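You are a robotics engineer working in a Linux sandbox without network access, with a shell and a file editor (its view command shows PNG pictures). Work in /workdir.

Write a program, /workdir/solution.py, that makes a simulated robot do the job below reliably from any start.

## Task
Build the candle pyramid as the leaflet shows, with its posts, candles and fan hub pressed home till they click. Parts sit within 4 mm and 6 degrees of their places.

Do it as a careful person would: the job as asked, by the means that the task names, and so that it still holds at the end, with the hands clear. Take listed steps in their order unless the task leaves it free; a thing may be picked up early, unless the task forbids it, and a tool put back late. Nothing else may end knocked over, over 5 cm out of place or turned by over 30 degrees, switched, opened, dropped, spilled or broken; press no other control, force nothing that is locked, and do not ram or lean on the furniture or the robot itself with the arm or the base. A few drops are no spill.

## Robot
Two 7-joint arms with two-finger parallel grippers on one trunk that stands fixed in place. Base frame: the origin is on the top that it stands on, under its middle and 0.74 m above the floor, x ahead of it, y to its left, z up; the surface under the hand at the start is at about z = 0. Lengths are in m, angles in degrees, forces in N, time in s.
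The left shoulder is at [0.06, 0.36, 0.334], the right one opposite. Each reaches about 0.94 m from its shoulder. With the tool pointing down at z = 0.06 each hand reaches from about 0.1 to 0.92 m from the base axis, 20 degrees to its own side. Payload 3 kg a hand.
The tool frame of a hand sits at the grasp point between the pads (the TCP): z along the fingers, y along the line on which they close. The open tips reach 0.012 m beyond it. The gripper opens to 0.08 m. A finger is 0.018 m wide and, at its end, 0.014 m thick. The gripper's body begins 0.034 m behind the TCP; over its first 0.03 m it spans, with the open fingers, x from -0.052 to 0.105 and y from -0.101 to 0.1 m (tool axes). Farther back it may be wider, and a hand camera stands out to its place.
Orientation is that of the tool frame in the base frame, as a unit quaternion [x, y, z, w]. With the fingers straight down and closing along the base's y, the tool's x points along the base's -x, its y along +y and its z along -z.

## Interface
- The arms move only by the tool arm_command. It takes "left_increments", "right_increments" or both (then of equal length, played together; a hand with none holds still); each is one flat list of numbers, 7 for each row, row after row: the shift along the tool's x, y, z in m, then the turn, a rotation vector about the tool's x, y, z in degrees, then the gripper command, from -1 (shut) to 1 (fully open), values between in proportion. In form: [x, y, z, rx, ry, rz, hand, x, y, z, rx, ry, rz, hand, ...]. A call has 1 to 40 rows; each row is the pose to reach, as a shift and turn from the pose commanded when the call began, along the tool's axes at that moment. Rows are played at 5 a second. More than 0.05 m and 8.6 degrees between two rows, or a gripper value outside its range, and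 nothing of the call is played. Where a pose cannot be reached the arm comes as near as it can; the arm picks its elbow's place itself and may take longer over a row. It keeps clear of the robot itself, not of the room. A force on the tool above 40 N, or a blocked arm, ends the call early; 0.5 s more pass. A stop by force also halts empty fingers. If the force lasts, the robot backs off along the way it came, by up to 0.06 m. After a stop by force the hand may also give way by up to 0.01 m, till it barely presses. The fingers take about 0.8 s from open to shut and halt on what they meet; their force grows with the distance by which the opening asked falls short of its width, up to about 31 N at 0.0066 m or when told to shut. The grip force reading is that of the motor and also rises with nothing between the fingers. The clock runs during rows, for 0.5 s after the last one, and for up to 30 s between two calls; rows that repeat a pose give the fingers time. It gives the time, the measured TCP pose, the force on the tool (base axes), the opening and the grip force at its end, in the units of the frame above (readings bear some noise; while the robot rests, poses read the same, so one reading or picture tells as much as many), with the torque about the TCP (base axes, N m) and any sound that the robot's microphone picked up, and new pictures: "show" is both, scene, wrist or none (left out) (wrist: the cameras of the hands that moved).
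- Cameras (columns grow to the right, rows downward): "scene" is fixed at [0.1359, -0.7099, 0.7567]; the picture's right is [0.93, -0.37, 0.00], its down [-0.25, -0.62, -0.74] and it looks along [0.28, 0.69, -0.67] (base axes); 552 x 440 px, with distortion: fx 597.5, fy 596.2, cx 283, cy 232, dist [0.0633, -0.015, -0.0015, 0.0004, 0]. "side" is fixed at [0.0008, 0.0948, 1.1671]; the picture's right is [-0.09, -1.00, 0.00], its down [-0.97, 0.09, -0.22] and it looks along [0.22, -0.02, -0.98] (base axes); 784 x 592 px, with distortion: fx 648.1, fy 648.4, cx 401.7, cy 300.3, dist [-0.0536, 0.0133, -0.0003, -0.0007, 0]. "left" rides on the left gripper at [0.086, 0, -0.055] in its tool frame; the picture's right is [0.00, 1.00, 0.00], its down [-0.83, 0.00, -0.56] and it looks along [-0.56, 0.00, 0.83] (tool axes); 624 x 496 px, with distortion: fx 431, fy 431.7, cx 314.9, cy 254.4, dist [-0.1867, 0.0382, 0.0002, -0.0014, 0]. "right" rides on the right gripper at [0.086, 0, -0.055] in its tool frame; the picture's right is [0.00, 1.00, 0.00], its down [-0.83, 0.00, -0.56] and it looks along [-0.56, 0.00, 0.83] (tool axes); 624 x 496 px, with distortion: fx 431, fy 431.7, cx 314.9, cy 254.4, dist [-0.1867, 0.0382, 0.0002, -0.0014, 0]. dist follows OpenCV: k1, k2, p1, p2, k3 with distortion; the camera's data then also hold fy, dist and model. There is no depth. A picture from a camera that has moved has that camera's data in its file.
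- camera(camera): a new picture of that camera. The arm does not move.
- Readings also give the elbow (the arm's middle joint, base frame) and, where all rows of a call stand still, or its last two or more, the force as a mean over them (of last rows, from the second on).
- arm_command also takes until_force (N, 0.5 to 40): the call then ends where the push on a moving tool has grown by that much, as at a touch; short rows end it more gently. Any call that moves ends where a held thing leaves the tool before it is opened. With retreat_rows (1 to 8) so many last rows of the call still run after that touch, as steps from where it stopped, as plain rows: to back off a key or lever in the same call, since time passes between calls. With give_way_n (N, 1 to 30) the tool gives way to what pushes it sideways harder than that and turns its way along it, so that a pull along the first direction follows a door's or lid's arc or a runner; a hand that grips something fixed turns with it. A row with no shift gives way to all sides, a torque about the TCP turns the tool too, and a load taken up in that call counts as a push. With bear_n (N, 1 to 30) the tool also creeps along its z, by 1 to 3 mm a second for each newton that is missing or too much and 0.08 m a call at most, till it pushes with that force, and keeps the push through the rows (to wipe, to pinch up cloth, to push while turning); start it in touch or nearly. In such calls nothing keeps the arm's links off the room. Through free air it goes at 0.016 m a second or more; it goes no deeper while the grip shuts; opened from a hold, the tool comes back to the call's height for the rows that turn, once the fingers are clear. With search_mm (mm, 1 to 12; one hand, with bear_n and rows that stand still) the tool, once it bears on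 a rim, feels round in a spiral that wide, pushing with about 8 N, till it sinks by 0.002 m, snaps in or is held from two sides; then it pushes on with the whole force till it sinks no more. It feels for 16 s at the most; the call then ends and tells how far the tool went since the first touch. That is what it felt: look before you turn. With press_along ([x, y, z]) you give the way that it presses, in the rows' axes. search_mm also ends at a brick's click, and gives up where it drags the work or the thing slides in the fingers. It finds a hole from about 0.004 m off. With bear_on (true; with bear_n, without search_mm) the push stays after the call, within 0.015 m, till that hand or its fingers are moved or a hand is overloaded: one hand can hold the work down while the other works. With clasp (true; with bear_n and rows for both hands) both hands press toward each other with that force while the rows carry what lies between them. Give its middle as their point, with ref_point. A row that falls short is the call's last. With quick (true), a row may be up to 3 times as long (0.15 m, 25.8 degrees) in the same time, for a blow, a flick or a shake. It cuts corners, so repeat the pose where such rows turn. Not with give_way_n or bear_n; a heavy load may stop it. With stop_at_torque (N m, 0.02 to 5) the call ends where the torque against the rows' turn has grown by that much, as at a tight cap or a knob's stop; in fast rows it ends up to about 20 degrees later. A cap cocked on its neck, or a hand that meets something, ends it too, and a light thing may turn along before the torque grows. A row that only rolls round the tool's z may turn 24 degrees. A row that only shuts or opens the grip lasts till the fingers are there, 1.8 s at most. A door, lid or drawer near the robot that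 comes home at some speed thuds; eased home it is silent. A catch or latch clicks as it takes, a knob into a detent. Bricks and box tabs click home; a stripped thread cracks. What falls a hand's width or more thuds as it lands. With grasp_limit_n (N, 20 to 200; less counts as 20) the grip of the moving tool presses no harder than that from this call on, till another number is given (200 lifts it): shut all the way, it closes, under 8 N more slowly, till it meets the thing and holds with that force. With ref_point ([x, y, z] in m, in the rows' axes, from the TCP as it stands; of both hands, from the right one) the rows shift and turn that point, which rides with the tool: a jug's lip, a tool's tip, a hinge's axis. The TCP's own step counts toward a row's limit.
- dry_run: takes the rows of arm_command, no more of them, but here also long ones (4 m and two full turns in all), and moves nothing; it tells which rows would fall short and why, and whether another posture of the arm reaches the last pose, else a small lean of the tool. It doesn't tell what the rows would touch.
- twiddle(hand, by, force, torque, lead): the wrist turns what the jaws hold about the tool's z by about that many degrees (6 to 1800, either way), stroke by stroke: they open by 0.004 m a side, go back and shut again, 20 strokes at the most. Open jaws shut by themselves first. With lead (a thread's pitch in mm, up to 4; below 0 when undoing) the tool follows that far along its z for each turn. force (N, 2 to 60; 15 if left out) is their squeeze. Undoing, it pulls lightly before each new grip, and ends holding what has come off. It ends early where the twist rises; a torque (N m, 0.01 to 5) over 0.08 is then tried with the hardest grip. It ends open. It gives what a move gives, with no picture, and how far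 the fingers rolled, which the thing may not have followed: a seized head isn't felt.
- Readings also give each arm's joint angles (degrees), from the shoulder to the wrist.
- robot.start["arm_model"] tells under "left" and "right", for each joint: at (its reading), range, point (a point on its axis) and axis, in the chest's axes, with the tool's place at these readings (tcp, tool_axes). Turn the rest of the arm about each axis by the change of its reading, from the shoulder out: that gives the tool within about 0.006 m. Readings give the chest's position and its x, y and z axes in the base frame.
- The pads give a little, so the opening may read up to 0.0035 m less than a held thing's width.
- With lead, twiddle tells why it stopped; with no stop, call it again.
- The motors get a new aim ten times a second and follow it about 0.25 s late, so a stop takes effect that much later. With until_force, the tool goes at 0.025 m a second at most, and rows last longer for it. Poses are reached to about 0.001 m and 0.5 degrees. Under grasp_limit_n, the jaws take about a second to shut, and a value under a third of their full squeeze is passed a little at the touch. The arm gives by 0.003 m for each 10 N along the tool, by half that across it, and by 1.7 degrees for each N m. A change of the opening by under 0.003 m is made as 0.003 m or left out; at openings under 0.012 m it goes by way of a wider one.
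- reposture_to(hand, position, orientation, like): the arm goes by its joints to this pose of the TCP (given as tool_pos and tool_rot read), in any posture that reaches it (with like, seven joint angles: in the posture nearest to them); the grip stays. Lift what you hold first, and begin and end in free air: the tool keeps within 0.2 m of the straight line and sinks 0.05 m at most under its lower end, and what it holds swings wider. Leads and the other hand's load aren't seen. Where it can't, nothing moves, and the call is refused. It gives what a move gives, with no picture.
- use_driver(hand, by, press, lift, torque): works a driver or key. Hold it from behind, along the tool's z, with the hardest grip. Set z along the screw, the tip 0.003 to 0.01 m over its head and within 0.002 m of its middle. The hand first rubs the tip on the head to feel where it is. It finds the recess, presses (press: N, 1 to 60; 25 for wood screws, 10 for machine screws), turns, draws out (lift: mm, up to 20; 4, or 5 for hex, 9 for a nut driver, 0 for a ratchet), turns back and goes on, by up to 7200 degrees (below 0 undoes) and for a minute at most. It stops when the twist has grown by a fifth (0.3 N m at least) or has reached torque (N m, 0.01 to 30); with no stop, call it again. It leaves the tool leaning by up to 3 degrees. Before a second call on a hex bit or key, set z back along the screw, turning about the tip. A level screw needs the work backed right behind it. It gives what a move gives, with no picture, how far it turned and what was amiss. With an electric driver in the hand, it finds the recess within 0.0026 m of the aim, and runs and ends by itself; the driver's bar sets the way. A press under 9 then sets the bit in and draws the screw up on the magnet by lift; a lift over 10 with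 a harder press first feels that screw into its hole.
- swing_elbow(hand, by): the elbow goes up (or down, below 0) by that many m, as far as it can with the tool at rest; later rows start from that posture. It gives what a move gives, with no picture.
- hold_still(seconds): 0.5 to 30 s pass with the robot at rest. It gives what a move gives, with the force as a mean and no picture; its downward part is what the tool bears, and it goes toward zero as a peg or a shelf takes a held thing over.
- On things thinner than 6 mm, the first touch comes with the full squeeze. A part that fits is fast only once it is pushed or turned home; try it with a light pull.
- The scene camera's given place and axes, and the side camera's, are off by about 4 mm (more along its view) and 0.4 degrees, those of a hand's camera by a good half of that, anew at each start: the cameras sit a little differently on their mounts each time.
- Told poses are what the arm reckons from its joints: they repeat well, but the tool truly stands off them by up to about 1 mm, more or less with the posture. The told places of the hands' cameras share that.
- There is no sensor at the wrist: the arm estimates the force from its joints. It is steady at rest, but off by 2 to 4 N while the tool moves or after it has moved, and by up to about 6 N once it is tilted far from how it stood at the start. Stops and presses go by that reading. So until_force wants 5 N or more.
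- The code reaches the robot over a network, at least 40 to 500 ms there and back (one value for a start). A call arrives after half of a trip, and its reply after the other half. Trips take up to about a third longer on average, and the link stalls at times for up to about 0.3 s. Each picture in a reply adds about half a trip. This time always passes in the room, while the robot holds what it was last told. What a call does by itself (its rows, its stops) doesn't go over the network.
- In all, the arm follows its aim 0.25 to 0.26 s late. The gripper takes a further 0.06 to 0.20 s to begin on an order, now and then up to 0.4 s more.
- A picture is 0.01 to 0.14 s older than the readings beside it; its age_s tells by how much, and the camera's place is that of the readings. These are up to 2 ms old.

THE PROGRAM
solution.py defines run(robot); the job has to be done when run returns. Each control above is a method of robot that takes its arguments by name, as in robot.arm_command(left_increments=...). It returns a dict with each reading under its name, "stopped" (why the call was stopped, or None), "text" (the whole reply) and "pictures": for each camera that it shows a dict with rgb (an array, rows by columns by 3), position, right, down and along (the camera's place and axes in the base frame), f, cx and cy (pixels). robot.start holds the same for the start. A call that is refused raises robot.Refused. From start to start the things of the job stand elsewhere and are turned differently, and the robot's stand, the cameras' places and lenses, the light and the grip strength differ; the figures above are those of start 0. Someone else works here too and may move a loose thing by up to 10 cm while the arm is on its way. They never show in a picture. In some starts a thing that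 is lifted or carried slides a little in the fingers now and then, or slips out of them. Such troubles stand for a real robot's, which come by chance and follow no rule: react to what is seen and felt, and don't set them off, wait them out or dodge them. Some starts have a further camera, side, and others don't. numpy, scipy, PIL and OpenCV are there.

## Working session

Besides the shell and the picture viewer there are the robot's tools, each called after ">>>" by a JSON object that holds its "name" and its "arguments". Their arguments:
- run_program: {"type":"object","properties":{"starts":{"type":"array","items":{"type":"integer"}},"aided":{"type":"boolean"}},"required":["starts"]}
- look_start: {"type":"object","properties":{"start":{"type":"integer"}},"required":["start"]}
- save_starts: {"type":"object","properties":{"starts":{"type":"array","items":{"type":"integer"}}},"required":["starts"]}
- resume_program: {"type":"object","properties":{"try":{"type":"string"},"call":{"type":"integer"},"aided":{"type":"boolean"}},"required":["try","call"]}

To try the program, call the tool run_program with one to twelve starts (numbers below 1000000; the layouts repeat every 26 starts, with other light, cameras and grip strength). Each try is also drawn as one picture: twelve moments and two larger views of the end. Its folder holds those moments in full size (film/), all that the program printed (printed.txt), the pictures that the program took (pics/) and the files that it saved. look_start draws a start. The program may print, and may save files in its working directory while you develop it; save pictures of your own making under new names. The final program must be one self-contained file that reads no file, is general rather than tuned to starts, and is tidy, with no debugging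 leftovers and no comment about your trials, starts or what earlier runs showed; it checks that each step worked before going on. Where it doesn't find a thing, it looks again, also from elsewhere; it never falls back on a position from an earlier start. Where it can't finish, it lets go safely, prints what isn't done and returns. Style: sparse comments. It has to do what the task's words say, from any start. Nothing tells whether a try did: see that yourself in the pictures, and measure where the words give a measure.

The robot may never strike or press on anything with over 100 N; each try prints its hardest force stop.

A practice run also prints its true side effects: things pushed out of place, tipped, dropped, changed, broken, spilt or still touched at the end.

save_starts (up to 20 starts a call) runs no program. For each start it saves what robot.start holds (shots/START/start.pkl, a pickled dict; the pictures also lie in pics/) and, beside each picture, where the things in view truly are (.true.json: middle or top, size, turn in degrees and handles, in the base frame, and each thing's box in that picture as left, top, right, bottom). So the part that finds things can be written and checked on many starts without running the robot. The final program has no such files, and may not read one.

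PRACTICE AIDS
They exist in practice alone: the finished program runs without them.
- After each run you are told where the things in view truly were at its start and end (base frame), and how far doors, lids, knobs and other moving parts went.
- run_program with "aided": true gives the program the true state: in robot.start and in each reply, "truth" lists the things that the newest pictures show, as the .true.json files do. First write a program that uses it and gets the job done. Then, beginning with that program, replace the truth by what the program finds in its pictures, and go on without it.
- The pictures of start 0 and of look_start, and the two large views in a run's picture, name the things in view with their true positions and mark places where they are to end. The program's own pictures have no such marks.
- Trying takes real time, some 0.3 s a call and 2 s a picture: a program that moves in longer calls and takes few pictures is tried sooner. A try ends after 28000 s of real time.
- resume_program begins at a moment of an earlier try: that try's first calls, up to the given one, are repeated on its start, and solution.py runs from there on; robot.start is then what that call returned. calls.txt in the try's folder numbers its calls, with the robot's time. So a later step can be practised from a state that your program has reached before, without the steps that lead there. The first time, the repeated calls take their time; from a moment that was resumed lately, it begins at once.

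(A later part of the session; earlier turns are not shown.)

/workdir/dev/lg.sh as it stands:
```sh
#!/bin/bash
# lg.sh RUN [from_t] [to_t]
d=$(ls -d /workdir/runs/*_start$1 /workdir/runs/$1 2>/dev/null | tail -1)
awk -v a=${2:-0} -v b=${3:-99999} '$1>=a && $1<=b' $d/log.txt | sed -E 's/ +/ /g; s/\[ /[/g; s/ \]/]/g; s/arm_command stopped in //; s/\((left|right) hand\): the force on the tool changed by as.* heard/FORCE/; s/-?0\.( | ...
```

>>> {"name": "run_program", "arguments": {"starts": [183,188,194,196,199,201,202,204,206]}}

```text
start 183: the program ran to its end; ended at 1278 s after 494 calls; force stops 1, the hardest at 40 N; side effects: none; picture: runs/028_start183/film.png
truly, at the start (base frame, m): pyramid base middle [0.396, 0.054, 0.011], turned -91.0 degrees; tree turntable middle [0.214, 0.186, 0.1], turned 76.0 degrees; three-armed bridge middle [0.441, 0.536, 0.011], turned -66.0 degrees; fan vane middle [0.202, -0.284, 0.008], turned 119.0 degrees; fan vane middle [0.357, -0.133, 0.008], turned 79.0 degrees; fan vane middle [0.465, -0.131, 0.008], turned -76.0 degrees; fan vane middle [0.294, -0.201, 0.008], turned 83.0 degrees; fan vane middle [0.434, -0.339, 0.008], turned 73.0 degrees; fan vane middle [0.54, -0.302, 0.008], turned 29.0 degrees; turned post middle [0.38, 0.355, 0.085], turned -93.0 degrees; turned post middle [0.378, 0.305, 0.085], turned -93.0 degrees; turned post middle [0.375, 0.255, 0.085], turned -93.0 degrees; candle middle [0.33, 0.357, 0.049], turned -93.0 degrees; candle middle [0.328, 0.307, 0.049], turned -93.0 degrees; candle middle [0.326, 0.257, 0.049], turned -93.0 degrees; fan hub middle [0.169, 0.02, 0.027], turned 68.0 degrees
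truly, at the end (base frame, m): pyramid base middle [0.396, 0.054, 0.011], turned -91.0 degrees; tree turntable middle [0.396, 0.055, 0.104], turned 2.0 degrees; three-armed bridge middle [0.389, 0.042, 0.158], turned 149.0 degrees; fan vane middle [0.432, -0.002, 0.211], turned -58.0 degrees; fan vane middle [0.464, 0.058, 0.211], turned 2.0 degrees; fan vane middle [0.36, 0.112, 0.211], turned 122.0 degrees; fan vane middle [0.364, -0.005, 0.211], turned -118.0 degrees; fan vane middle [0.428, 0.114, 0.211], turned 62.0 degrees; fan vane middle [0.329, 0.052, 0.211], turned -178.0 degrees; turned post middle [0.367, 0.107, 0.085], turned -92.0 degrees; turned post middle [0.456, 0.053, 0.085], turned 89.0 degrees; turned post middle [0.365, 0.003, 0.085], turned 29.0 degrees; candle middle [0.314, 0.056, 0.049], turned 29.0 degrees; candle middle [0.439, 0.124, 0.049], turned 44.0 degrees; candle middle [0.435, -0.018, 0.049], turned -137.0 degrees; fan hub middle [0.396, 0.055, 0.217], turned 122.0 degrees
Setback: the vane was not reached, as the hand met something.
Setback: the vane was not reached, as the hand met something.
The pyramid is built.

start 188: the program ran to its end; ended at 1018 s after 409 calls; force stops 0; side effects: none; picture: runs/028_start188/film.png
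truly, at the start (base frame, m): pyramid base middle [0.448, 0.056, 0.011], turned 86.0 degrees; tree turntable middle [0.737, -0.05, 0.1], turned -127.0 degrees; three-armed bridge middle [0.381, -0.422, 0.011], turned -117.0 degrees; fan vane middle [0.463, 0.288, 0.03], turned -81.0 degrees; fan vane middle [0.643, 0.398, 0.008], turned -54.0 degrees; fan vane middle [0.325, 0.265, 0.03], turned -81.0 degrees; fan vane middle [0.638, 0.185, 0.008], turned 170.0 degrees; fan vane middle [0.478, 0.458, 0.008], turned -11.0 degrees; fan vane middle [0.253, 0.387, 0.008], turned 151.0 degrees; turned post middle [0.474, -0.255, 0.085], turned 95.0 degrees; turned post middle [0.47, -0.205, 0.085], turned 95.0 degrees; turned post middle [0.466, -0.156, 0.085], turned 95.0 degrees; candle middle [0.523, -0.251, 0.049], turned 95.0 degrees; candle middle [0.52, -0.201, 0.049], turned 95.0 degrees; candle middle [0.516, -0.152, 0.049], turned 95.0 degrees; fan hub middle [0.631, 0.085, 0.027], turned 136.0 degrees
truly, at the end (base frame, m): pyramid base middle [0.448, 0.056, 0.011], turned 86.0 degrees; tree turntable middle [0.448, 0.056, 0.104], turned -63.0 degrees; three-armed bridge middle [0.454, 0.043, 0.158], turned -154.0 degrees; fan vane middle [0.508, 0.086, 0.211], turned 26.0 degrees; fan vane middle [0.392, 0.093, 0.211], turned 146.0 degrees; fan vane middle [0.443, -0.011, 0.211], turned -94.0 degrees; fan vane middle [0.452, 0.123, 0.211], turned 86.0 degrees; fan vane middle [0.387, 0.026, 0.211], turned -154.0 degrees; fan vane middle [0.504, 0.019, 0.211], turned -34.0 degrees; turned post middle [0.388, 0.061, 0.085], turned -4.0 degrees; turned post middle [0.482, 0.106, 0.085], turned 26.0 degrees; turned post middle [0.474, 0.002, 0.085],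 turned -154.0 degrees; candle middle [0.402, -0.011, 0.049], turned 102.0 degrees; candle middle [0.53, 0.051, 0.049], turned 176.0 degrees; candle middle [0.412, 0.13, 0.049], turned 116.0 degrees; fan hub middle [0.447, 0.056, 0.217], turned 146.0 degrees
The pyramid is built.

start 194: the program ran to its end; ended at 1473 s after 513 calls; force stops 0; side effects: none; picture: runs/028_start194/film.png
truly, at the start (base frame, m): pyramid base middle [0.29, 0.489, 0.011], turned 92.0 degrees; tree turntable middle [0.331, 0.688, 0.104], turned -73.0 degrees; three-armed bridge middle [0.584, 0.927, 0.011], turned -6.0 degrees; fan vane middle [0.214, 0.191, 0.008], turned -69.0 degrees; fan vane middle [0.49, 0.255, 0.009], turned 96.0 degrees; fan vane middle [0.55, 0.234, 0.008], turned 84.0 degrees; fan vane middle [0.288, 0.123, 0.008], turned -94.0 degrees; fan vane middle [0.363, 0.176, 0.03], turned -88.0 degrees; fan vane middle [0.521, 0.118, 0.008], turned -39.0 degrees; turned post middle [0.254, 0.743, 0.085], turned -93.0 degrees; turned post middle [0.251, 0.693, 0.085], turned -93.0 degrees; turned post middle [0.248, 0.643, 0.085], turned -93.0 degrees; candle middle [0.204, 0.746, 0.049], turned -93.0 degrees; candle middle [0.201, 0.696, 0.049], turned -93.0 degrees; candle middle [0.198, 0.646, 0.049], turned -93.0 degrees; fan hub middle [0.284, 0.326, 0.027], turned -107.0 degrees
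truly, at the end (base frame, m): pyramid base middle [0.289, 0.489, 0.011], turned 92.0 degrees; tree turntable middle [0.289, 0.489, 0.104], turned -10.0 degrees; three-armed bridge middle [0.275, 0.489, 0.158], turned 92.0 degrees; fan vane middle [0.249, 0.542, 0.211], turned 128.0 degrees; fan vane middle [0.223, 0.48, 0.211], turned -172.0 degrees; fan vane middle [0.264, 0.427, 0.211], turned -112.0 degrees; fan vane middle [0.357, 0.498, 0.211], turned 8.0 degrees; fan vane middle [0.315, 0.551, 0.211], turned 68.0 degrees; fan vane middle [0.331, 0.436, 0.21], turned -52.0 degrees; turned post middle [0.321, 0.439, 0.085], turned -148.0 degrees; turned post middle [0.317, 0.543, 0.085], turned -89.0 degrees; turned post middle [0.229, 0.487, 0.085], turned 77.0 degrees; candle middle [0.246, 0.559, 0.049], turned -73.0 degrees; candle middle [0.251, 0.417, 0.049], turned 174.0 degrees; candle middle [0.371, 0.493, 0.049], turned -133.0 degrees; fan hub middle [0.29, 0.489, 0.217], turned -52.0 degrees
Setback: the turntable slipped out of the fingers.
Setback: the bridge is not where it was.
Setback: the vane slid in the fingers.
The pyramid is built.

start 196: the program ran to its end; ended at 1208 s after 444 calls; force stops 0; side effects: none; picture: runs/028_start196/film.png
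truly, at the start (base frame, m): pyramid base middle [0.349, 0.015, 0.011], turned -90.0 degrees; tree turntable middle [0.156, 0.199, 0.1], turned -118.0 degrees; three-armed bridge middle [0.358, 0.465, 0.011], turned 80.0 degrees; fan vane middle [0.242, -0.32, 0.008], turned -97.0 degrees; fan vane middle [0.402, -0.169, 0.008], turned 63.0 degrees; fan vane middle [0.527, -0.4, 0.008], turned -111.0 degrees; fan vane middle [0.543, -0.212, 0.008], turned 69.0 degrees; fan vane middle [0.373, -0.341, 0.03], turned -95.0 degrees; fan vane middle [0.442, -0.347, 0.03], turned -95.0 degrees; turned post middle [0.355, 0.268, 0.085], turned -83.0 degrees; turned post middle [0.361, 0.218, 0.085], turned -83.0 degrees; turned post middle [0.368, 0.168, 0.085], turned -83.0 degrees; candle middle [0.305, 0.261, 0.049], turned -83.0 degrees; candle middle [0.312, 0.212, 0.049], turned -83.0 degrees; candle middle [0.318, 0.162, 0.049], turned -83.0 degrees; fan hub middle [0.177, -0.155, 0.027], turned 157.0 degrees
truly, at the end (base frame, m): pyramid base middle [0.349, 0.014, 0.011], turned -90.0 degrees; tree turntable middle [0.349, 0.014, 0.104], turned -116.0 degrees; three-armed bridge middle [0.342, 0.002, 0.158], turned 150.0 degrees; fan vane middle [0.41, -0.014, 0.211], turned -25.0 degrees; fan vane middle [0.288, 0.042, 0.211], turned 155.0 degrees; fan vane middle [0.404, 0.054, 0.211], turned 35.0 degrees; fan vane middle [0.343, 0.081, 0.211], turned 95.0 degrees; fan vane middle [0.294, -0.025, 0.211], turned -145.0 degrees; fan vane middle [0.356, -0.053, 0.211], turned -85.0 degrees; turned post middle [0.409, 0.015, 0.085], turned -119.0 degrees; turned post middle [0.32, -0.038, 0.085], turned -120.0 degrees; turned post middle [0.319, 0.066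, 0.085], turned -149.0 degrees; candle middle [0.39, 0.086, 0.049], turned 91.0 degrees; candle middle [0.267, 0.014, 0.049], turned 165.0 degrees; candle middle [0.391, -0.056, 0.049], turned -90.0 degrees; fan hub middle [0.349, 0.014, 0.217], turned -85.0 degrees
Setback: the turntable slipped out of the fingers.
The pyramid is built.

start 199: the program ran to its end; ended at 1356 s after 532 calls; force stops 1, the hardest at 40 N; side effects: none; picture: runs/028_start199/film.png
truly, at the start (base frame, m): pyramid base middle [0.356, 0.007, 0.011], turned -89.0 degrees; tree turntable middle [0.346, 0.214, 0.104], turned -91.0 degrees; three-armed bridge middle [0.555, 0.393, 0.011], turned 9.0 degrees; fan vane middle [0.307, -0.219, 0.008], turned 28.0 degrees; fan vane middle [0.393, -0.169, 0.008], turned 83.0 degrees; fan vane middle [0.548, -0.245, 0.008], turned 125.0 degrees; fan vane middle [0.296, -0.349, 0.008], turned 131.0 degrees; fan vane middle [0.208, -0.24, 0.008], turned -97.0 degrees; fan vane middle [0.51, -0.393, 0.008], turned -97.0 degrees; turned post middle [0.289, 0.29, 0.085], turned -111.0 degrees; turned post middle [0.271, 0.243, 0.085], turned -111.0 degrees; turned post middle [0.253, 0.196, 0.085], turned -111.0 degrees; candle middle [0.243, 0.308, 0.049], turned -111.0 degrees; candle middle [0.224, 0.261, 0.049], turned -111.0 degrees; candle middle [0.206, 0.214, 0.049], turned -111.0 degrees; fan hub middle [0.125, 0.005, 0.027], turned 151.0 degrees
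truly, at the end (base frame, m): pyramid base middle [0.355, 0.008, 0.011], turned -89.0 degrees; tree turntable middle [0.355, 0.008, 0.104], turned -34.0 degrees; three-armed bridge middle [0.369, 0.008, 0.158], turned -89.0 degrees; fan vane middle [0.392, 0.064, 0.211], turned 57.0 degrees; fan vane middle [0.385, -0.053, 0.211], turned -63.0 degrees; fan vane middle [0.288, 0.011, 0.211], turned 177.0 degrees; fan vane middle [0.324, 0.067, 0.211], turned 117.0 degrees; fan vane middle [0.422, 0.004, 0.211], turned -3.0 degrees; fan vane middle [0.318, -0.049, 0.211], turned -123.0 degrees; turned post middle [0.324, 0.059, 0.085], turned -28.0 degrees; turned post middle [0.415, 0.009, 0.085], turned 106.0 degrees; turned post middle [0.326, -0.045, 0.085], turned 152.0 degrees; candle middle [0.273, 0.006, 0.049], turned 129.0 degrees; candle middle [0.398, -0.062, 0.049], turned -118.0 degrees; candle middle [0.394, 0.08, 0.049], turned 2.0 degrees; fan hub middle [0.355, 0.007, 0.217], turned -3.0 degrees
Setback: the bridge slid in the fingers.
Setback: the bridge slipped out of the fingers.
Setback: the vane slid in the fingers.
Setback: the vane slid in the fingers.
Setback: the vane was laid down, since it could not be fitted as it was held.
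The pyramid is built.

start 201: the program ran to its end; ended at 1367 s after 569 calls; force stops 0; side effects: none; picture: runs/028_start201/film.png
truly, at the start (base frame, m): pyramid base middle [0.319, -0.003, 0.011], turned 4.0 degrees; tree turntable middle [0.287, 0.205, 0.104], turned -69.0 degrees; three-armed bridge middle [0.255, 0.399, 0.011], turned 11.0 degrees; fan vane middle [0.116, -0.009, 0.008], turned 52.0 degrees; fan vane middle [0.505, -0.263, 0.008], turned 6.0 degrees; fan vane middle [0.432, -0.199, 0.008], turned -5.0 degrees; fan vane middle [0.302, -0.447, 0.008], turned -66.0 degrees; fan vane middle [0.485, -0.412, 0.008], turned 90.0 degrees; fan vane middle [0.192, -0.429, 0.008], turned -26.0 degrees; turned post middle [0.206, 0.254, 0.085], turned -89.0 degrees; turned post middle [0.207, 0.204, 0.085], turned -89.0 degrees; turned post middle [0.208, 0.154, 0.085], turned -89.0 degrees; candle middle [0.156, 0.253, 0.049], turned -89.0 degrees; candle middle [0.157, 0.203, 0.049], turned -89.0 degrees; candle middle [0.158, 0.153, 0.049], turned -89.0 degrees; fan hub middle [0.145, -0.183, 0.027], turned 35.0 degrees
truly, at the end (base frame, m): pyramid base middle [0.317, -0.001, 0.011], turned 4.0 degrees; tree turntable middle [0.317, -0.002, 0.104], turned -112.0 degrees; three-armed bridge middle [0.316, 0.013, 0.158], turned 4.0 degrees; fan vane middle [0.383, 0.008, 0.211], turned 8.0 degrees; fan vane middle [0.25, -0.011, 0.211], turned -172.0 degrees; fan vane middle [0.275, 0.051, 0.211], turned 128.0 degrees; fan vane middle [0.359, -0.055, 0.211], turned -52.0 degrees; fan vane middle [0.291, -0.064, 0.211], turned -112.0 degrees; fan vane middle [0.341, 0.061, 0.211], turned 68.0 degrees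; turned post middle [0.313, 0.058, 0.085], turned 4.0 degrees; turned post middle [0.371, -0.028, 0.085], turned -26.0 degrees; turned post middle [0.268, -0.035, 0.085], turned -28.0 degrees; candle middle [0.385, 0.044, 0.049], turned -11.0 degrees; candle middle [0.323, -0.083, 0.049], turned -101.0 degrees; candle middle [0.244, 0.035, 0.049], turned 135.0 degrees; fan hub middle [0.317, -0.002, 0.217], turned 68.0 degrees
Setback: the vane slid in the fingers.
Setback: the vane slid in the fingers.
Setback: the vane was laid down, since it could not be fitted as it was held.
Setback: the bridge slid in the fingers.
Setback: the vane slid in the fingers.
Setback: the vane slid in the fingers.
Setback: the vane slid in the fingers.
Setback: the vane slid in the fingers.
Setback: the vane was laid down, since it could not be fitted as it was held.
The pyramid is built.

start 202: the program ran to its end; ended at 1658 s after 699 calls; force stops 0; side effects: none; picture: runs/028_start202/film.png
truly, at the start (base frame, m): pyramid base middle [0.388, -0.086, 0.011], turned 82.0 degrees; tree turntable middle [0.483, 0.267, 0.1], turned 10.0 degrees; three-armed bridge middle [0.333, 0.295, 0.011], turned -20.0 degrees; fan vane middle [0.29, -0.302, 0.03], turned 97.0 degrees; fan vane middle [0.157, -0.171, 0.008], turned 92.0 degrees; fan vane middle [0.546, -0.37, 0.008], turned 170.0 degrees; fan vane middle [0.306, -0.425, 0.03], turned -83.0 degrees; fan vane middle [0.459, -0.522, 0.008], turned -47.0 degrees; fan vane middle [0.208, -0.427, 0.008], turned -58.0 degrees; turned post middle [0.36, 0.171, 0.085], turned -91.0 degrees; turned post middle [0.359, 0.121, 0.085], turned -91.0 degrees; turned post middle [0.358, 0.071, 0.085],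 turned -91.0 degrees; candle middle [0.31, 0.172, 0.049], turned -91.0 degrees; candle middle [0.309, 0.122, 0.049], turned -91.0 degrees; candle middle [0.308, 0.072, 0.049], turned -91.0 degrees; fan hub middle [0.45, -0.255, 0.027], turned 8.0 degrees
truly, at the end (base frame, m): pyramid base middle [0.387, -0.086, 0.011], turned 82.0 degrees; tree turntable middle [0.387, -0.086, 0.104], turned 22.0 degrees; three-armed bridge middle [0.396, -0.075, 0.158], turned -38.0 degrees; fan vane middle [0.378, -0.153, 0.211], turned -98.0 degrees; fan vane middle [0.449, -0.061, 0.211], turned 22.0 degrees; fan vane middle [0.325, -0.112, 0.211], turned -158.0 degrees; fan vane middle [0.44, -0.128, 0.211], turned -38.0 degrees; fan vane middle [0.334, -0.045, 0.211], turned 142.0 degrees; fan vane middle [0.396, -0.02, 0.211], turned 82.0 degrees; turned post middle [0.423, -0.038, 0.085], turned -40.0 degrees; turned post middle [0.327, -0.078, 0.085], turned -68.0 degrees; turned post middle [0.409, -0.141, 0.085], turned -128.0 degrees; candle middle [0.337, -0.151, 0.049], turned -97.0 degrees; candle middle [0.355, -0.01, 0.049], turned 127.0 degrees; candle middle [0.468, -0.097, 0.049], turned -157.0 degrees; fan hub middle [0.387, -0.086, 0.217], turned 22.0 degrees
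Setback: the vane was not reached, as the hand met something.
Setback: the vane was not reached, as the hand met something.
Setback: the vane was not reached, as the hand met something.
Setback: the vane was not reached, as the hand met something.
Setback: the vane was not reached, as the hand met something.
Setback: the vane was not reached, as the hand met something.
Setback: the vane was not reached, as the hand met something.
Setback: the vane did not go in.
Setback: the vane did not go in.
The pyramid is built.

start 204: the program ran to its end; ended at 1286 s after 536 calls; force stops 0; side effects: none; picture: runs/028_start204/film.png
truly, at the start (base frame, m): pyramid base middle [0.48, 0.054, 0.011], turned 85.0 degrees; tree turntable middle [0.616, -0.129, 0.1], turned 82.0 degrees; three-armed bridge middle [0.681, -0.288, 0.011], turned -71.0 degrees; fan vane middle [0.64, 0.369, 0.008], turned 90.0 degrees; fan vane middle [0.633, 0.038, 0.008], turned -101.0 degrees; fan vane middle [0.421, 0.256, 0.008], turned 115.0 degrees; fan vane middle [0.535, 0.403, 0.03], turned 93.0 degrees; fan vane middle [0.453, 0.447, 0.008], turned -101.0 degrees; fan vane middle [0.338, 0.372, 0.008], turned -171.0 degrees; turned post middle [0.473, -0.218, 0.085], turned 97.0 degrees; turned post middle [0.467, -0.168, 0.085], turned 97.0 degrees; turned post middle [0.461, -0.119, 0.085], turned 97.0 degrees; candle middle [0.523, -0.212, 0.049], turned 97.0 degrees; candle middle [0.517, -0.162, 0.049], turned 97.0 degrees; candle middle [0.511, -0.113, 0.049], turned 97.0 degrees; fan hub middle [0.312, 0.266, 0.027], turned -17.0 degrees
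truly, at the end (base frame, m): pyramid base middle [0.48, 0.052, 0.011], turned 85.0 degrees; tree turntable middle [0.481, 0.053, 0.104], turned 82.0 degrees; three-armed bridge middle [0.489, 0.065, 0.158], turned -35.0 degrees; fan vane middle [0.547, 0.043, 0.211], turned -9.0 degrees; fan vane middle [0.505, -0.01, 0.211], turned -69.0 degrees; fan vane middle [0.457, 0.116, 0.211], turned 111.0 degrees; fan vane middle [0.414, 0.063, 0.211], turned 171.0 degrees; fan vane middle [0.523, 0.105, 0.21], turned 51.0 degrees; fan vane middle [0.439, 0.001, 0.211], turned -129.0 degrees; turned post middle [0.515, 0.102, 0.085], turned 85.0 degrees; turned post middle [0.421, 0.057, 0.085], turned 55.0 degrees; turned post middle [0.506, -0.002, 0.085], turned 115.0 degrees; candle middle [0.562, 0.046, 0.049], turned -124.0 degrees; candle middle [0.445, 0.127, 0.049], turned 85.0 degrees; candle middle [0.434, -0.015, 0.049], turned 100.0 degrees; fan hub middle [0.481, 0.053, 0.217], turned -9.0 degrees
Setback: the post is not where it was.
Setback: the vane slid in the fingers.
Setback: the vane slid in the fingers.
The pyramid is built.

start 206: the program ran to its end; ended at 1471 s after 512 calls; force stops 1, the hardest at 40 N; side effects: none; picture: runs/028_start206/film.png
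truly, at the start (base frame, m): pyramid base middle [0.366, 0.103, 0.011], turned -90.0 degrees; tree turntable middle [0.184, 0.243, 0.1], turned 27.0 degrees; three-armed bridge middle [0.469, 0.603, 0.011], turned 4.0 degrees; fan vane middle [0.186, -0.124, 0.008], turned 50.0 degrees; fan vane middle [0.541, -0.19, 0.008], turned 70.0 degrees; fan vane middle [0.489, -0.074, 0.008], turned 31.0 degrees; fan vane middle [0.224, -0.276, 0.008], turned 103.0 degrees; fan vane middle [0.316, -0.226, 0.03], turned -80.0 degrees; fan vane middle [0.467, -0.318, 0.008], turned -82.0 degrees; turned post middle [0.373, 0.357, 0.085], turned -87.0 degrees; turned post middle [0.375, 0.307, 0.085], turned -87.0 degrees; turned post middle [0.378, 0.257, 0.085], turned -87.0 degrees; candle middle [0.323, 0.355, 0.049], turned -87.0 degrees; candle middle [0.325, 0.305, 0.049], turned -87.0 degrees; candle middle [0.328, 0.255, 0.049], turned -87.0 degrees; fan hub middle [0.181, 0.06, 0.027], turned 148.0 degrees
truly, at the end (base frame, m): pyramid base middle [0.367, 0.104, 0.011], turned -90.0 degrees; tree turntable middle [0.367, 0.104, 0.104], turned 27.0 degrees; three-armed bridge middle [0.36, 0.116, 0.158], turned 30.0 degrees; fan vane middle [0.37, 0.171, 0.211], turned 88.0 degrees; fan vane middle [0.309, 0.071, 0.212], turned -152.0 degrees; fan vane middle [0.425, 0.068, 0.211], turned -32.0 degrees; fan vane middle [0.31, 0.139, 0.211], turned 148.0 degrees; fan vane middle [0.365, 0.037, 0.211], turned -92.0 degrees; fan vane middle [0.427, 0.136, 0.211], turned 28.0 degrees; turned post middle [0.337, 0.052, 0.085], turned -91.0 degrees; turned post middle [0.427, 0.103, 0.085], turned -150.0 degrees; turned post middle [0.337, 0.156, 0.085], turned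 -31.0 degrees; candle middle [0.407, 0.033, 0.049], turned -30.0 degrees; candle middle [0.409, 0.175, 0.049], turned 14.0 degrees; candle middle [0.285, 0.105, 0.049], turned -162.0 degrees; fan hub middle [0.368, 0.104, 0.217], turned 148.0 degrees
Setback: the vane was missed by the fingers.
Setback: the vane was not reached, as the hand met something.
The pyramid is built.
```

```bash
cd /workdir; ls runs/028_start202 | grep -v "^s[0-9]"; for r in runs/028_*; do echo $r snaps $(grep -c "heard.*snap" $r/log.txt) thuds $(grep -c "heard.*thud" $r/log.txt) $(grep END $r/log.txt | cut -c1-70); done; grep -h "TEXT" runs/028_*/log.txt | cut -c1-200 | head
```

```text
calls.txt
fence.pkl
film
film.png
fits.pkl
log.txt
pics
printed.txt
room.pkl
solution.py
states.pkl
runs/028_start183 snaps 8 thuds 0 1277.8 c494 END cpu 491 ('peak 393 MB', ['1781468'], '16:21') ['t', 'b
runs/028_start188 snaps 7 thuds 0 1018.3 c409 END cpu 304 ('peak 395 MB', ['858288'], '16:10') ['t', 'b'
runs/028_start194 snaps 7 thuds 0 1472.8 c513 END cpu 876 ('peak 459 MB', ['3381200'], '16:35') ['t', 'b
runs/028_start196 snaps 7 thuds 0 1208.0 c444 END cpu 375 ('peak 448 MB', ['1190072'], '16:17') ['t', 'b
runs/028_start199 snaps 8 thuds 1 1356.0 c532 END cpu 457 ('peak 421 MB', ['2124220'], '16:22') ['t', 'b
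runs/028_start201 snaps 7 thuds 0 1367.3 c569 END cpu 430 ('peak 406 MB', ['2427704'], '16:22') ['t', 'b
runs/028_start202 snaps 7 thuds 0 1658.2 c699 END cpu 570 ('peak 435 MB', ['3017088'], '16:32') ['t', 'b
runs/028_start204 snaps 7 thuds 0 1285.8 c536 END cpu 380 ('peak 391 MB', ['1503828'], '16:19') ['t', 'b
runs/028_start206 snaps 8 thuds 0 1471.0 c512 END cpu 480 ('peak 442 MB', ['2731660'], '16:24') ['t', 'b
 640.9 c244    TEXT , [0.0, 0.0, 1.0]] stops so far: 1, the hardest at 40 N stopped in row 1 (left hand): the force on the tool passed its limit at 40 N (the readings are from afte
 641.6 c245    TEXT , [0.0, 0.0, 1.0]] stops so far: 1, the hardest at 40 N
 693.1 c269    TEXT  1.0]] heard: snap stops so far: 1, the hardest at 40 N stopped in row 7 (left hand): the force on the tool changed by as much as was asked; the commanded pose 
1088.3 c416    TEXT , [0.0, 0.0, 1.0]] stops so far: 1, the hardest at 40 N stopped in row 14 (left hand): the force on the tool changed by as much as was asked; the commanded pose
1247.9 c483    TEXT , [0.0, 0.0, 1.0]] stops so far: 1, the hardest at 40 N stopped in row 10 (right hand): the force on the tool changed by as much as was asked; the commanded pos
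 821.6 c311    TEXT , [0.0, 0.0, 1.0]] stops so far: 1, the hardest at 40 N stopped in row 13 (right hand): the force on the tool passed its limit at 40 N (the readings are from af
 825.8 c312    TEXT , [0.0, 0.0, 1.0]] stops so far: 1, the hardest at 40 N
 853.2 c323    TEXT  1.0]] heard: snap stops so far: 1, the hardest at 40 N stopped in row 8 (right hand): the force on the tool changed by as much as was asked; the commanded pose
1102.8 c422    TEXT , [0.0, 0.0, 1.0]] stops so far: 1, the hardest at 40 N stopped in row 11 (left hand): the force on the tool changed by as much as was asked; the commanded pose
1226.8 c475    TEXT , [0.0, 0.0, 1.0]] stops so far: 1, the hardest at 40 N stopped in row 11 (right hand): the force on the tool changed by as much as was asked; the commanded pos
```

View /workdir/runs/028_start206/film.png

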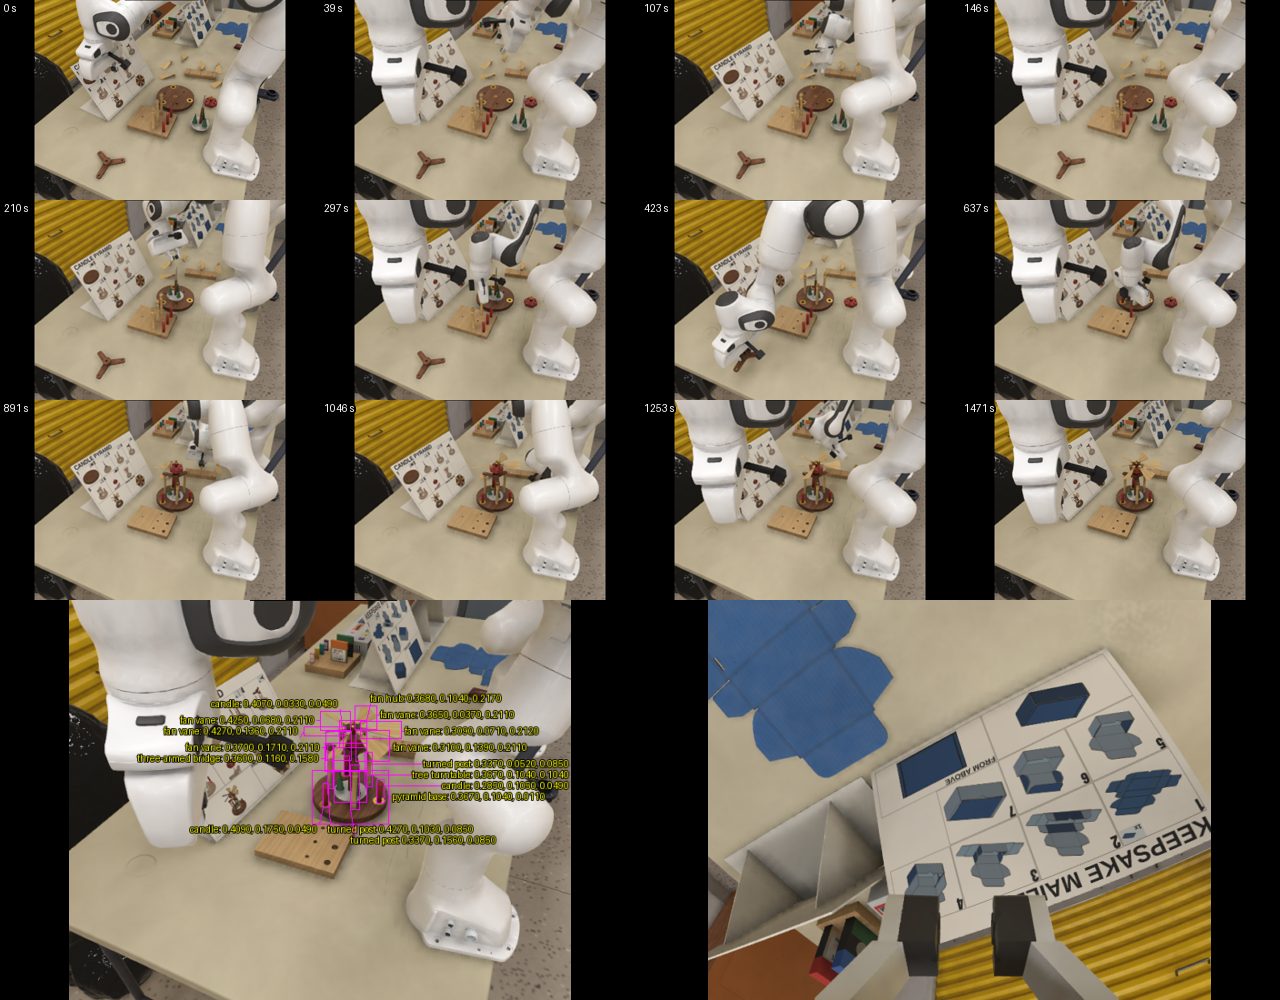

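```bash
cd /workdir; dev/lg.sh 028_start202 | grep -B5 "SETBACK the vane was not" | grep -v "snap\|inspect" | cut -c1-150; grep -n "" runs/028_start202/calls.txt | sed -n '1,3p' | cut -c1-300
```

```text
1040.3 c427 take TAKE vane right cost 8.8 grasp [6.8 -0.7 17.1] [26.9 -8.2 -164.3] open 39 to hub
1065.7 c432 f156 check_there vane [115] q0.61 d [0.1 0.4 -0.6 0 0 0] -> [182. -391.2 10] [-57.6 10.3 -29.4]
1071.2 c434 SETBACK the vane was not reached, as the hand met something
--
1088.2 c443 take TAKE vane right cost 9.5 grasp [6.8 -0.7 17.1] [26.9 -8.1 -164.4] open 39 to hub
1112.8 c448 f159 check_there vane [120] q0.62 d [0.1 -0.2 -0.5 -0.1 0 0] -> [181.8 -391.4 10.2] [-57.5 10.2 -29.3]
1118.0 c450 SETBACK the vane was not reached, as the hand met something
--
1160.5 c464 REFUSED reposture_to it found no way there; nothing moved [10.5 8.2 -47.9 166.4 -151.4 -20.3 -50]
1162.4 c466 REFUSED reposture_to it found no way there; nothing moved [10.5 8.2 -47.9 166.4 -151.4 -20.3 -50]
1164.1 c468 REFUSED reposture_to it found no way there; nothing moved [10.5 8.2 -47.9 166.4 -151.4 -20.3 -50]
1166.1 c470 f162 check_there vane [125] q0.65 d [0.3 0.5 -1.2 0.2 0 0] -> [181.8 -391.7 9.8] [-57.6 10.3 -29.4]
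1168.9 c472 SETBACK the vane was not reached, as the hand met something
--
1185.4 c481 take TAKE vane right cost 11.4 grasp [5.8 1.6 16.9] [42. -15. 180] open 41 to hub
1214.1 c486 f165 check_there vane [130] q0.65 d [0.2 -0.1 -1.5 -0.5 -0.4 0.1] -> [181.3 -391.6 9.9] [-57.2 10.2 -29.5]
1218.7 c488 SETBACK the vane was not reached, as the hand met something
--
1236.5 c498 take TAKE vane right cost 11.6 grasp [6.8 -0.7 17.1] [26.9 -8.1 -164.5] open 39 to hub
1263.8 c503 f168 check_there vane [135] q0.64 d [0.7 0.4 -1.3 -0.1 -0.2 -0.2] -> [182. -391.8 10.2] [-57.6 10.3 -29.3]
1268.9 c505 SETBACK the vane was not reached, as the hand met something
--
1310.2 c519 REFUSED reposture_to it found no way there; nothing moved [9.8 8.1 -47.2 166.4 -151.4 -20.1 -50]
1312.2 c521 REFUSED reposture_to it found no way there; nothing moved [9.8 8.1 -47.2 166.4 -151.4 -20.1 -50]
1313.6 c523 REFUSED reposture_to it found no way there; nothing moved [9.8 8.1 -47.2 166.4 -151.4 -20.1 -50]
1315.4 c525 f171 check_there vane [140] q0.65 d [0.6 0.2 -0.5 0.1 0.1 -0.2] -> [181.9 -391.8 10] [-57.7 10.3 -29.2]
1318.1 c527 SETBACK the vane was not reached, as the hand met something
--
1335.2 c537 take TAKE vane right cost 12.6 grasp [5.8 1.6 16.9] [42. -15. 180] open 41 to hub
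1361.2 c542 f174 check_there vane [145] q0.65 d [0.4 0 -0.9 -0.4 -0.3 0] -> [181.6 -391.7 10.1] [-57.4 10.4 -29.7]
1366.0 c544 SETBACK the vane was not reached, as the hand met something
1:1 1.1 s arm_command
2:2 2.5 s arm_command
3:3 4.8 s reposture_to
```

```bash
cd /workdir; for r in 183 199 206; do echo == $r; dev/lg.sh 028_start$r | grep -v "TEXT\|snap " | grep -B4 -A3 "passed its limit" | cut -c1-175; done; echo; for r in 183 206; do echo == $r; dev/lg.sh 028_start$r | grep -v "TEXT\|snap \|inspect" | grep -B3 "SETBACK" | cut -c1-150; done
```

```text
== 183
 634.2 c241 f68 hold candle [63] q0.70 d [-0.3 0.6 -0.1 0.4 -0.1 0.1] -> pad [0.4 0.1 3.1] pitch 44.9 roll 0.2 w 12.9
 634.2 c241 f69 check_seat base [63] q0.57 d [-0.5 0.1 0.1 0 -0.1 0] -> [397.3 53.8 0.1] [29.3 0 0.2]
 634.2 c242 ! row 12 FORCE None F [1.8, -1.5, -1.2] z 0.0721
 639.4 c242 off [0.4 -0.1 1.5 0.1 -0.1 0] F [1.8 -1.5 -1.2] w 12.9
 640.9 c244 ! row 1 (left hand): the force on the tool passed its limit a heard None F [-0.8, 1.9, -0.3] z 0.0708
 643.8 c246 f70 check_seat base [64] q0.60 d [-0.8 1.5 -0.1 0 0 -0.7] -> [395.8 54.7 0] [28.6 0 0.2]
 643.8 c246 f71 check_fitted candle [64] q0.73 d [0 0.1 0.7 -0.2 -0.1 -0.3] -> [313.9 56.7 10.8] [28.4 -0.1 -0.1]
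 659.1 c253 f72 inspect hub [65, 66] q0.77 d [-0.8 -0.2 -0.2 0 0.1 0.3] -> [169.2 20.1 -0.4] [7.9 0.1 -0.1]
== 199
 783.0 c293 f85 check_fitted candle [83] q0.72 d [-0.1 0 0.5 0 0.1 -0.4] -> [271.9 6.8 9.5] [128.7 0 0.1]
 803.4 c302 f86 inspect hub [84, 85] q0.66 d [-0.1 -1.7 0.4 0.1 -0.1 -0.5] -> [124.6 4.7 0.4] [31.1 -0.1 0.1]
 803.4 c302 take TAKE hub right cost 2.7 grasp [0.8 0 31.4] [0 15. 180] open 26 to turntable
 821.6 c310 f87 check_there hub [86] q0.76 d [-0.4 2.1 -1.7 -0.1 0.1 0.1] -> [123.2 6.3 -1.3] [31.2 0 0]
 821.6 c311 ! row 13 (right hand): the force on the tool passed its limit heard None F [-2.4, -0.4, 1.2] z 0.0319
 830.9 c315 f88 hold hub [87] q0.69 d [-0.5 1.1 -1.6 -0.1 -0.1 -0.3] -> pad [-0.3 0.1 4.8] pitch 15.2 roll 0.0 w 13.3
 830.9 c315 put PUT hub cost 0.3 [354.4 9.3 188.3] [-118.4 -0.1 -0.1]
 840.1 c318 f89 hold hub [88] q0.67 d [-0.5 -0.8 -0.6 0 0 0] -> pad [-0.2 0.1 4.8] pitch 15.2 roll 0.1 w 13.2
== 206
 702.8 c239 f77 check_fitted candle [66] q0.59 d [0 0.1 0.5 -0.2 -0.1 -0.1] -> [285.3 105.3 10.1] [-165.4 -0.2 0]
 723.6 c248 f78 inspect hub [67, 68] q0.71 d [-0.3 -0.1 0 0 0 -0.2] -> [181.1 60.2 -0.3] [28.2 0 0]
 723.6 c248 take TAKE hub right cost 0.7 grasp [0 0 31.5] [-120 0 -180] open 26 to turntable
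 741.9 c256 f79 check_there hub [69] q0.68 d [1.2 0.5 -1. 0.2 -0.1 0] -> [181.9 61.2 -1.3] [28.2 0 0.2]
 746.6 c258 ! row 1 (right hand): the force on the tool passed its limit heard None F [-1.6, -0.5, 0.4] z 0.0305
 751.1 c261 f80 hold hub [70] q0.61 d [1.2 -0.3 -0.2 0 0.1 -0.7] -> pad [0 0 2.7] pitch 0.0 roll 0.0 w 13.2
 751.1 c261 put PUT hub cost 0.3 [367.4 105.4 189.1] [29.7 0.1 -0.1]
 759.2 c264 f81 hold hub [71] q0.58 d [0.8 0 -0.5 0 0 0.1] -> pad [0 0 2.7] pitch 0.1 roll -0.0 w 13.2

== 183
1051.7 c406 take TAKE vane left cost 13.2 grasp [5.8 -2.3 16.7] [-150.2 34.2 151.6] open 47 to hub
1088.3 c415 f142 check_there vane [109] q0.65 d [1.2 1.7 1.8 1.1 0.4 -0.2] -> [224.2 -321.3 10.3] [118.4 10.1 -31.]
1088.3 c416 ! row 14 FORCE None F [-1.2, 0.3, 2.2] z 0.0289
1094.2 c417 SETBACK the vane was not reached, as the hand met something
--
1123.4 c432 take TAKE vane left cost 13.9 grasp [5.8 -2.3 16.7] [-150.2 34.2 151.6] open 47 to hub
1156.7 c440 f145 check_there vane [114] q0.63 d [0.8 1.7 1.6 1.2 0.5 0.1] -> [224.1 -321.8 10.4] [118.4 10.2 -31.2]
1156.7 c441 ! row 14 FORCE None F [0.3, 0.5, 0.5] z 0.0289
1161.8 c442 SETBACK the vane was not reached, as the hand met something
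== 206
1140.2 c408 f151 check_fitted vane [110] q0.45 d [0.3 -0.2 1.3 -0.4 0.8 -0.2] -> [388.8 91.8 208.] [-32.4 1.1 -0.7]
1154.5 c413 take TAKE vane left cost 10.5 grasp [7. -5.3 15.2] [146.2 -30.3 159.] open 46 to hub
1197.0 c420 f153 check_there vane [113] q0.60 d [0 0.4 -0.2 0.4 -0.1 -0.2] -> [236.8 -317.8 10] [103.7 10.4 -30.3]
1207.5 c425 SETBACK the vane was missed by the fingers
1207.5 c425 find_again FIND vane [236.8 -317.8 10] [103.7 10.4 -30.3]
1283.1 c456 take TAKE vane left cost 8.2 grasp [5.8 -1.5 16.9] [33.3 -30.8 -158.] open 46 to hub
1326.3 c464 f157 check_there vane [124] q0.55 d [0.1 0.2 -0.1 0.9 0 0.4] -> [247.2 -292.3 9.8] [112.3 9.8 -31.9]
1332.3 c466 SETBACK the vane was not reached, as the hand met something
```

```bash
cd /workdir; for r in 199 201 204; do echo == $r; dev/lg.sh 028_start$r | grep -v "TEXT\|snap \|inspect\|check_seat\|check_there" | grep -B4 "SETBACK the [a-z]* \(slid\|slip\)" | cut -c1-150; done
```

```text
== 199
 448.1 c173 f42 hold bridge [50] q0.54 d [0.2 0.1 -0.8 0.4 0.8 -0.1] -> pad [0.4 0.2 3.7] pitch 0.7 roll -0.7 w 32.1
 448.1 c173 put PUT bridge cost 1.3 [354.6 9.2 145.9] [-88.4 0 -0.2]
 455.8 c176 f43 hold bridge [51] q0.47 d [-0.1 0.1 -0.3 0.1 0.1 0.1] -> pad [0.3 0.2 3.8] pitch 0.8 roll -0.8 w 32.1
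 462.9 c179 f45 hold bridge [52] q0.44 d [0.4 0.2 -6.4 0.3 -0.1 0.2] -> pad [0.4 0.1 10.1] pitch 1.2 roll -0.6 w 31.8
 462.9 c179 SETBACK the bridge slid in the fingers
 467.8 c180 put PUT bridge cost 0.1 [484.7 330.7 1.] [60 0 0]
 467.8 c181 ! reposture_to stopped (left hand): the held thing left the tool; the commanded pose heard thud F [3.1, -2.3, 0.3] z 0.1575
 472.5 c182 SETBACK the bridge slipped out of the fingers
--
 886.5 c333 take TAKE vane left cost 1.3 grasp [7.2 -2.1 16.7] [180 0 162.7] open 27 to hub
 899.1 c341 f97 hold vane [94] q0.19 REJECTED d [3.4 -1.9 -12.3 -2.8 -20.6 1.7] -> pad [0 0 3.] pitch 0.0 roll -0.0 w 13.4
 899.1 c341 put PUT vane cost 0.1 [449.1 375.1 16.9] [-59.6 10.5 -11.7]
 904.0 c343 f98 hold vane [95] q0.33 d [0 -2.2 -0.6 -7.2 -14.8 0.5] -> pad [4. -0.3 2.3] pitch -14.9 roll -7.0 w 13.4
 904.0 c343 SETBACK the vane slid in the fingers
 904.0 c343 put PUT vane cost 2.7 [365. 29.8 206.6] [61.7 0.1 0.1]
 910.6 c345 f99 hold vane [96] q0.52 d [-0.5 -0.2 -0.7 -4.6 16.1 1.9] -> pad [-0.2 0.8 4.7] pitch 1.3 roll -12.0 w 13.4
 910.6 c345 SETBACK the vane slid in the fingers
== 201
 195.1 c81 take TAKE vane left cost 4.2 grasp [-1. -9.2 16.6] [103.7 -71. 147.] open 26 to None
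 228.9 c93 f6 hold vane [28] q0.30 d [1.8 1.9 -2.2 -17.3 5.9 -8.3] -> pad [-1.7 5.5 18.5] pitch -92.3 roll -11.2 w 13.6
 228.9 c93 put PUT vane cost 0.0 [420.4 379.5 18.5] [72.6 9.6 -49.]
 235.0 c96 f7 hold vane [29] q0.35 d [0.1 0.8 0.5 12.3 -1.4 -1.] -> pad [-0.8 5.6 16.7] pitch -79.8 roll -12.2 w 13.6
 235.0 c96 SETBACK the vane slid in the fingers
 235.0 c96 put PUT vane cost 0.1 [442.4 380.1 12.2] [102.8 7.9 -36.7]
 238.9 c98 f8 hold vane [30] q0.44 d [-0.1 0.9 -0.1 5.7 -0.4 -0.8] -> pad [-0.4 5.7 16.3] pitch -73.8 roll -12.5 w 13.6
 238.9 c98 SETBACK the vane slid in the fingers
--
 502.9 c207 f48 hold bridge [57] q0.52 d [-0.1 0.2 -0.3 0.6 -0.8 0.2] -> pad [-0.8 0.3 3.2] pitch 0.6 roll -0.8 w 32.5
 502.9 c207 put PUT bridge cost 0.2 [316.8 -1.2 146.6] [123.7 0 -0.1]
 502.9 c208 REFUSED reposture_to it found no way there; nothing moved [-2.7 -2.6 33.8 153.7 70.1 19.1 12.6]
 514.5 c212 f49 hold bridge [58] q0.48 d [-1.2 0.1 -5.4 0.2 1.1 -1.] -> pad [-1.2 0.2 8.5] pitch -0.5 roll -0.6 w 32.2
 514.5 c212 SETBACK the bridge slid in the fingers
--
 847.1 c342 take TAKE vane left cost 1.2 grasp [7.2 -2.1 16.7] [0 0 -162.3] open 28 to hub
 864.7 c351 f101 hold vane [92] q0.63 d [1.9 0.1 -2.4 -1.2 0.2 -1.] -> pad [1.1 0.2 5.5] pitch -0.2 roll 1.2 w 11.2
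 864.7 c351 put PUT vane cost 1.2 [340.8 -0.1 207.8] [4.2 0 0.1]
 877.5 c355 f102 hold vane [93] q0.62 d [-0.9 0.2 0.1 1. 18. 0.9] -> pad [3.9 0 8.4] pitch -18.2 roll -0.1 w 10.9
 877.5 c355 SETBACK the vane slid in the fingers
--
1042.6 c421 put PUT vane cost 0.6 [328.3 -20 207.6] [-56.2 0 0.2]
1049.3 c423 f131 hold vane [113] q0.46 d [0.5 -0.3 0.9 0.7 -0.4 0.3] -> pad [-1.6 0.1 -0.5] pitch -1.2 roll 0.1 w 11.2
1049.3 c423 f132 <genexpr> hub [113] q0.52 d [-0.4 -0.2 -0.1 0 0 -0.3] -> [315.6 -1.3 189.5] [63.5 -0.2 -0.1]
1054.6 c426 f134 hold vane [114] q0.32 d [-3. -0.3 -7.6 0.1 0.8 0] -> pad [0.5 -0.2 7.2] pitch -0.4 roll 0.2 w 11.2
1054.6 c426 SETBACK the vane slid in the fingers
1057.7 c427 put PUT vane cost 2.4 [338.5 0.2 207.6] [3.8 -0.1 0.1]
1060.4 c429 f135 hold vane [115] q0.44 d [1.6 0.9 7.4 1. -3.6 0.7] -> pad [-0.6 -0.3 -0.7] pitch -4.0 roll 1.1 w 11.2
1060.4 c429 SETBACK the vane slid in the fingers
1060.4 c429 put PUT vane cost 0.1 [533. -297. 15.4] [-60 10.8 -18.]
1070.7 c432 f136 hold vane [116] q0.56 d [1. -0.1 -0.8 0.4 15.5 0.4] -> pad [-6. -0.2 1.8] pitch 11.6 roll 1.3 w 11.2
1070.7 c432 SETBACK the vane slid in the fingers
== 204
 789.3 c308 take TAKE vane right cost 0.8 grasp [7.2 -2.1 16.7] [180 0 162.4] open 28 to hub
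 802.0 c316 f96 hold vane [85] q0.22 REJECTED d [-1.2 0.3 9.7 1.9 3.2 -0.6] -> pad [0 0 3.] pitch 0.0 roll -0.0 w 13.8
 802.0 c316 put PUT vane cost 0.1 [638.4 -167.2 16.4] [0.4 10.2 -11.8]
 807.4 c318 f97 hold vane [86] q0.39 d [-1.3 -3.4 -0.3 -7.9 -14.2 0.5] -> pad [4.5 -0.2 1.8] pitch -14.3 roll -7.5 w 13.8
 807.4 c318 SETBACK the vane slid in the fingers
 807.4 c318 put PUT vane cost 0.1 [661.5 -204.5 15.4] [60 10.8 -18.]
 811.3 c320 f98 hold vane [87] q0.54 d [-1.2 0.1 -0.9 -4.3 15.5 1.7] -> pad [1. 0.7 3.9] pitch 1.4 roll -12.2 w 13.8
 811.3 c320 SETBACK the vane slid in the fingers
```

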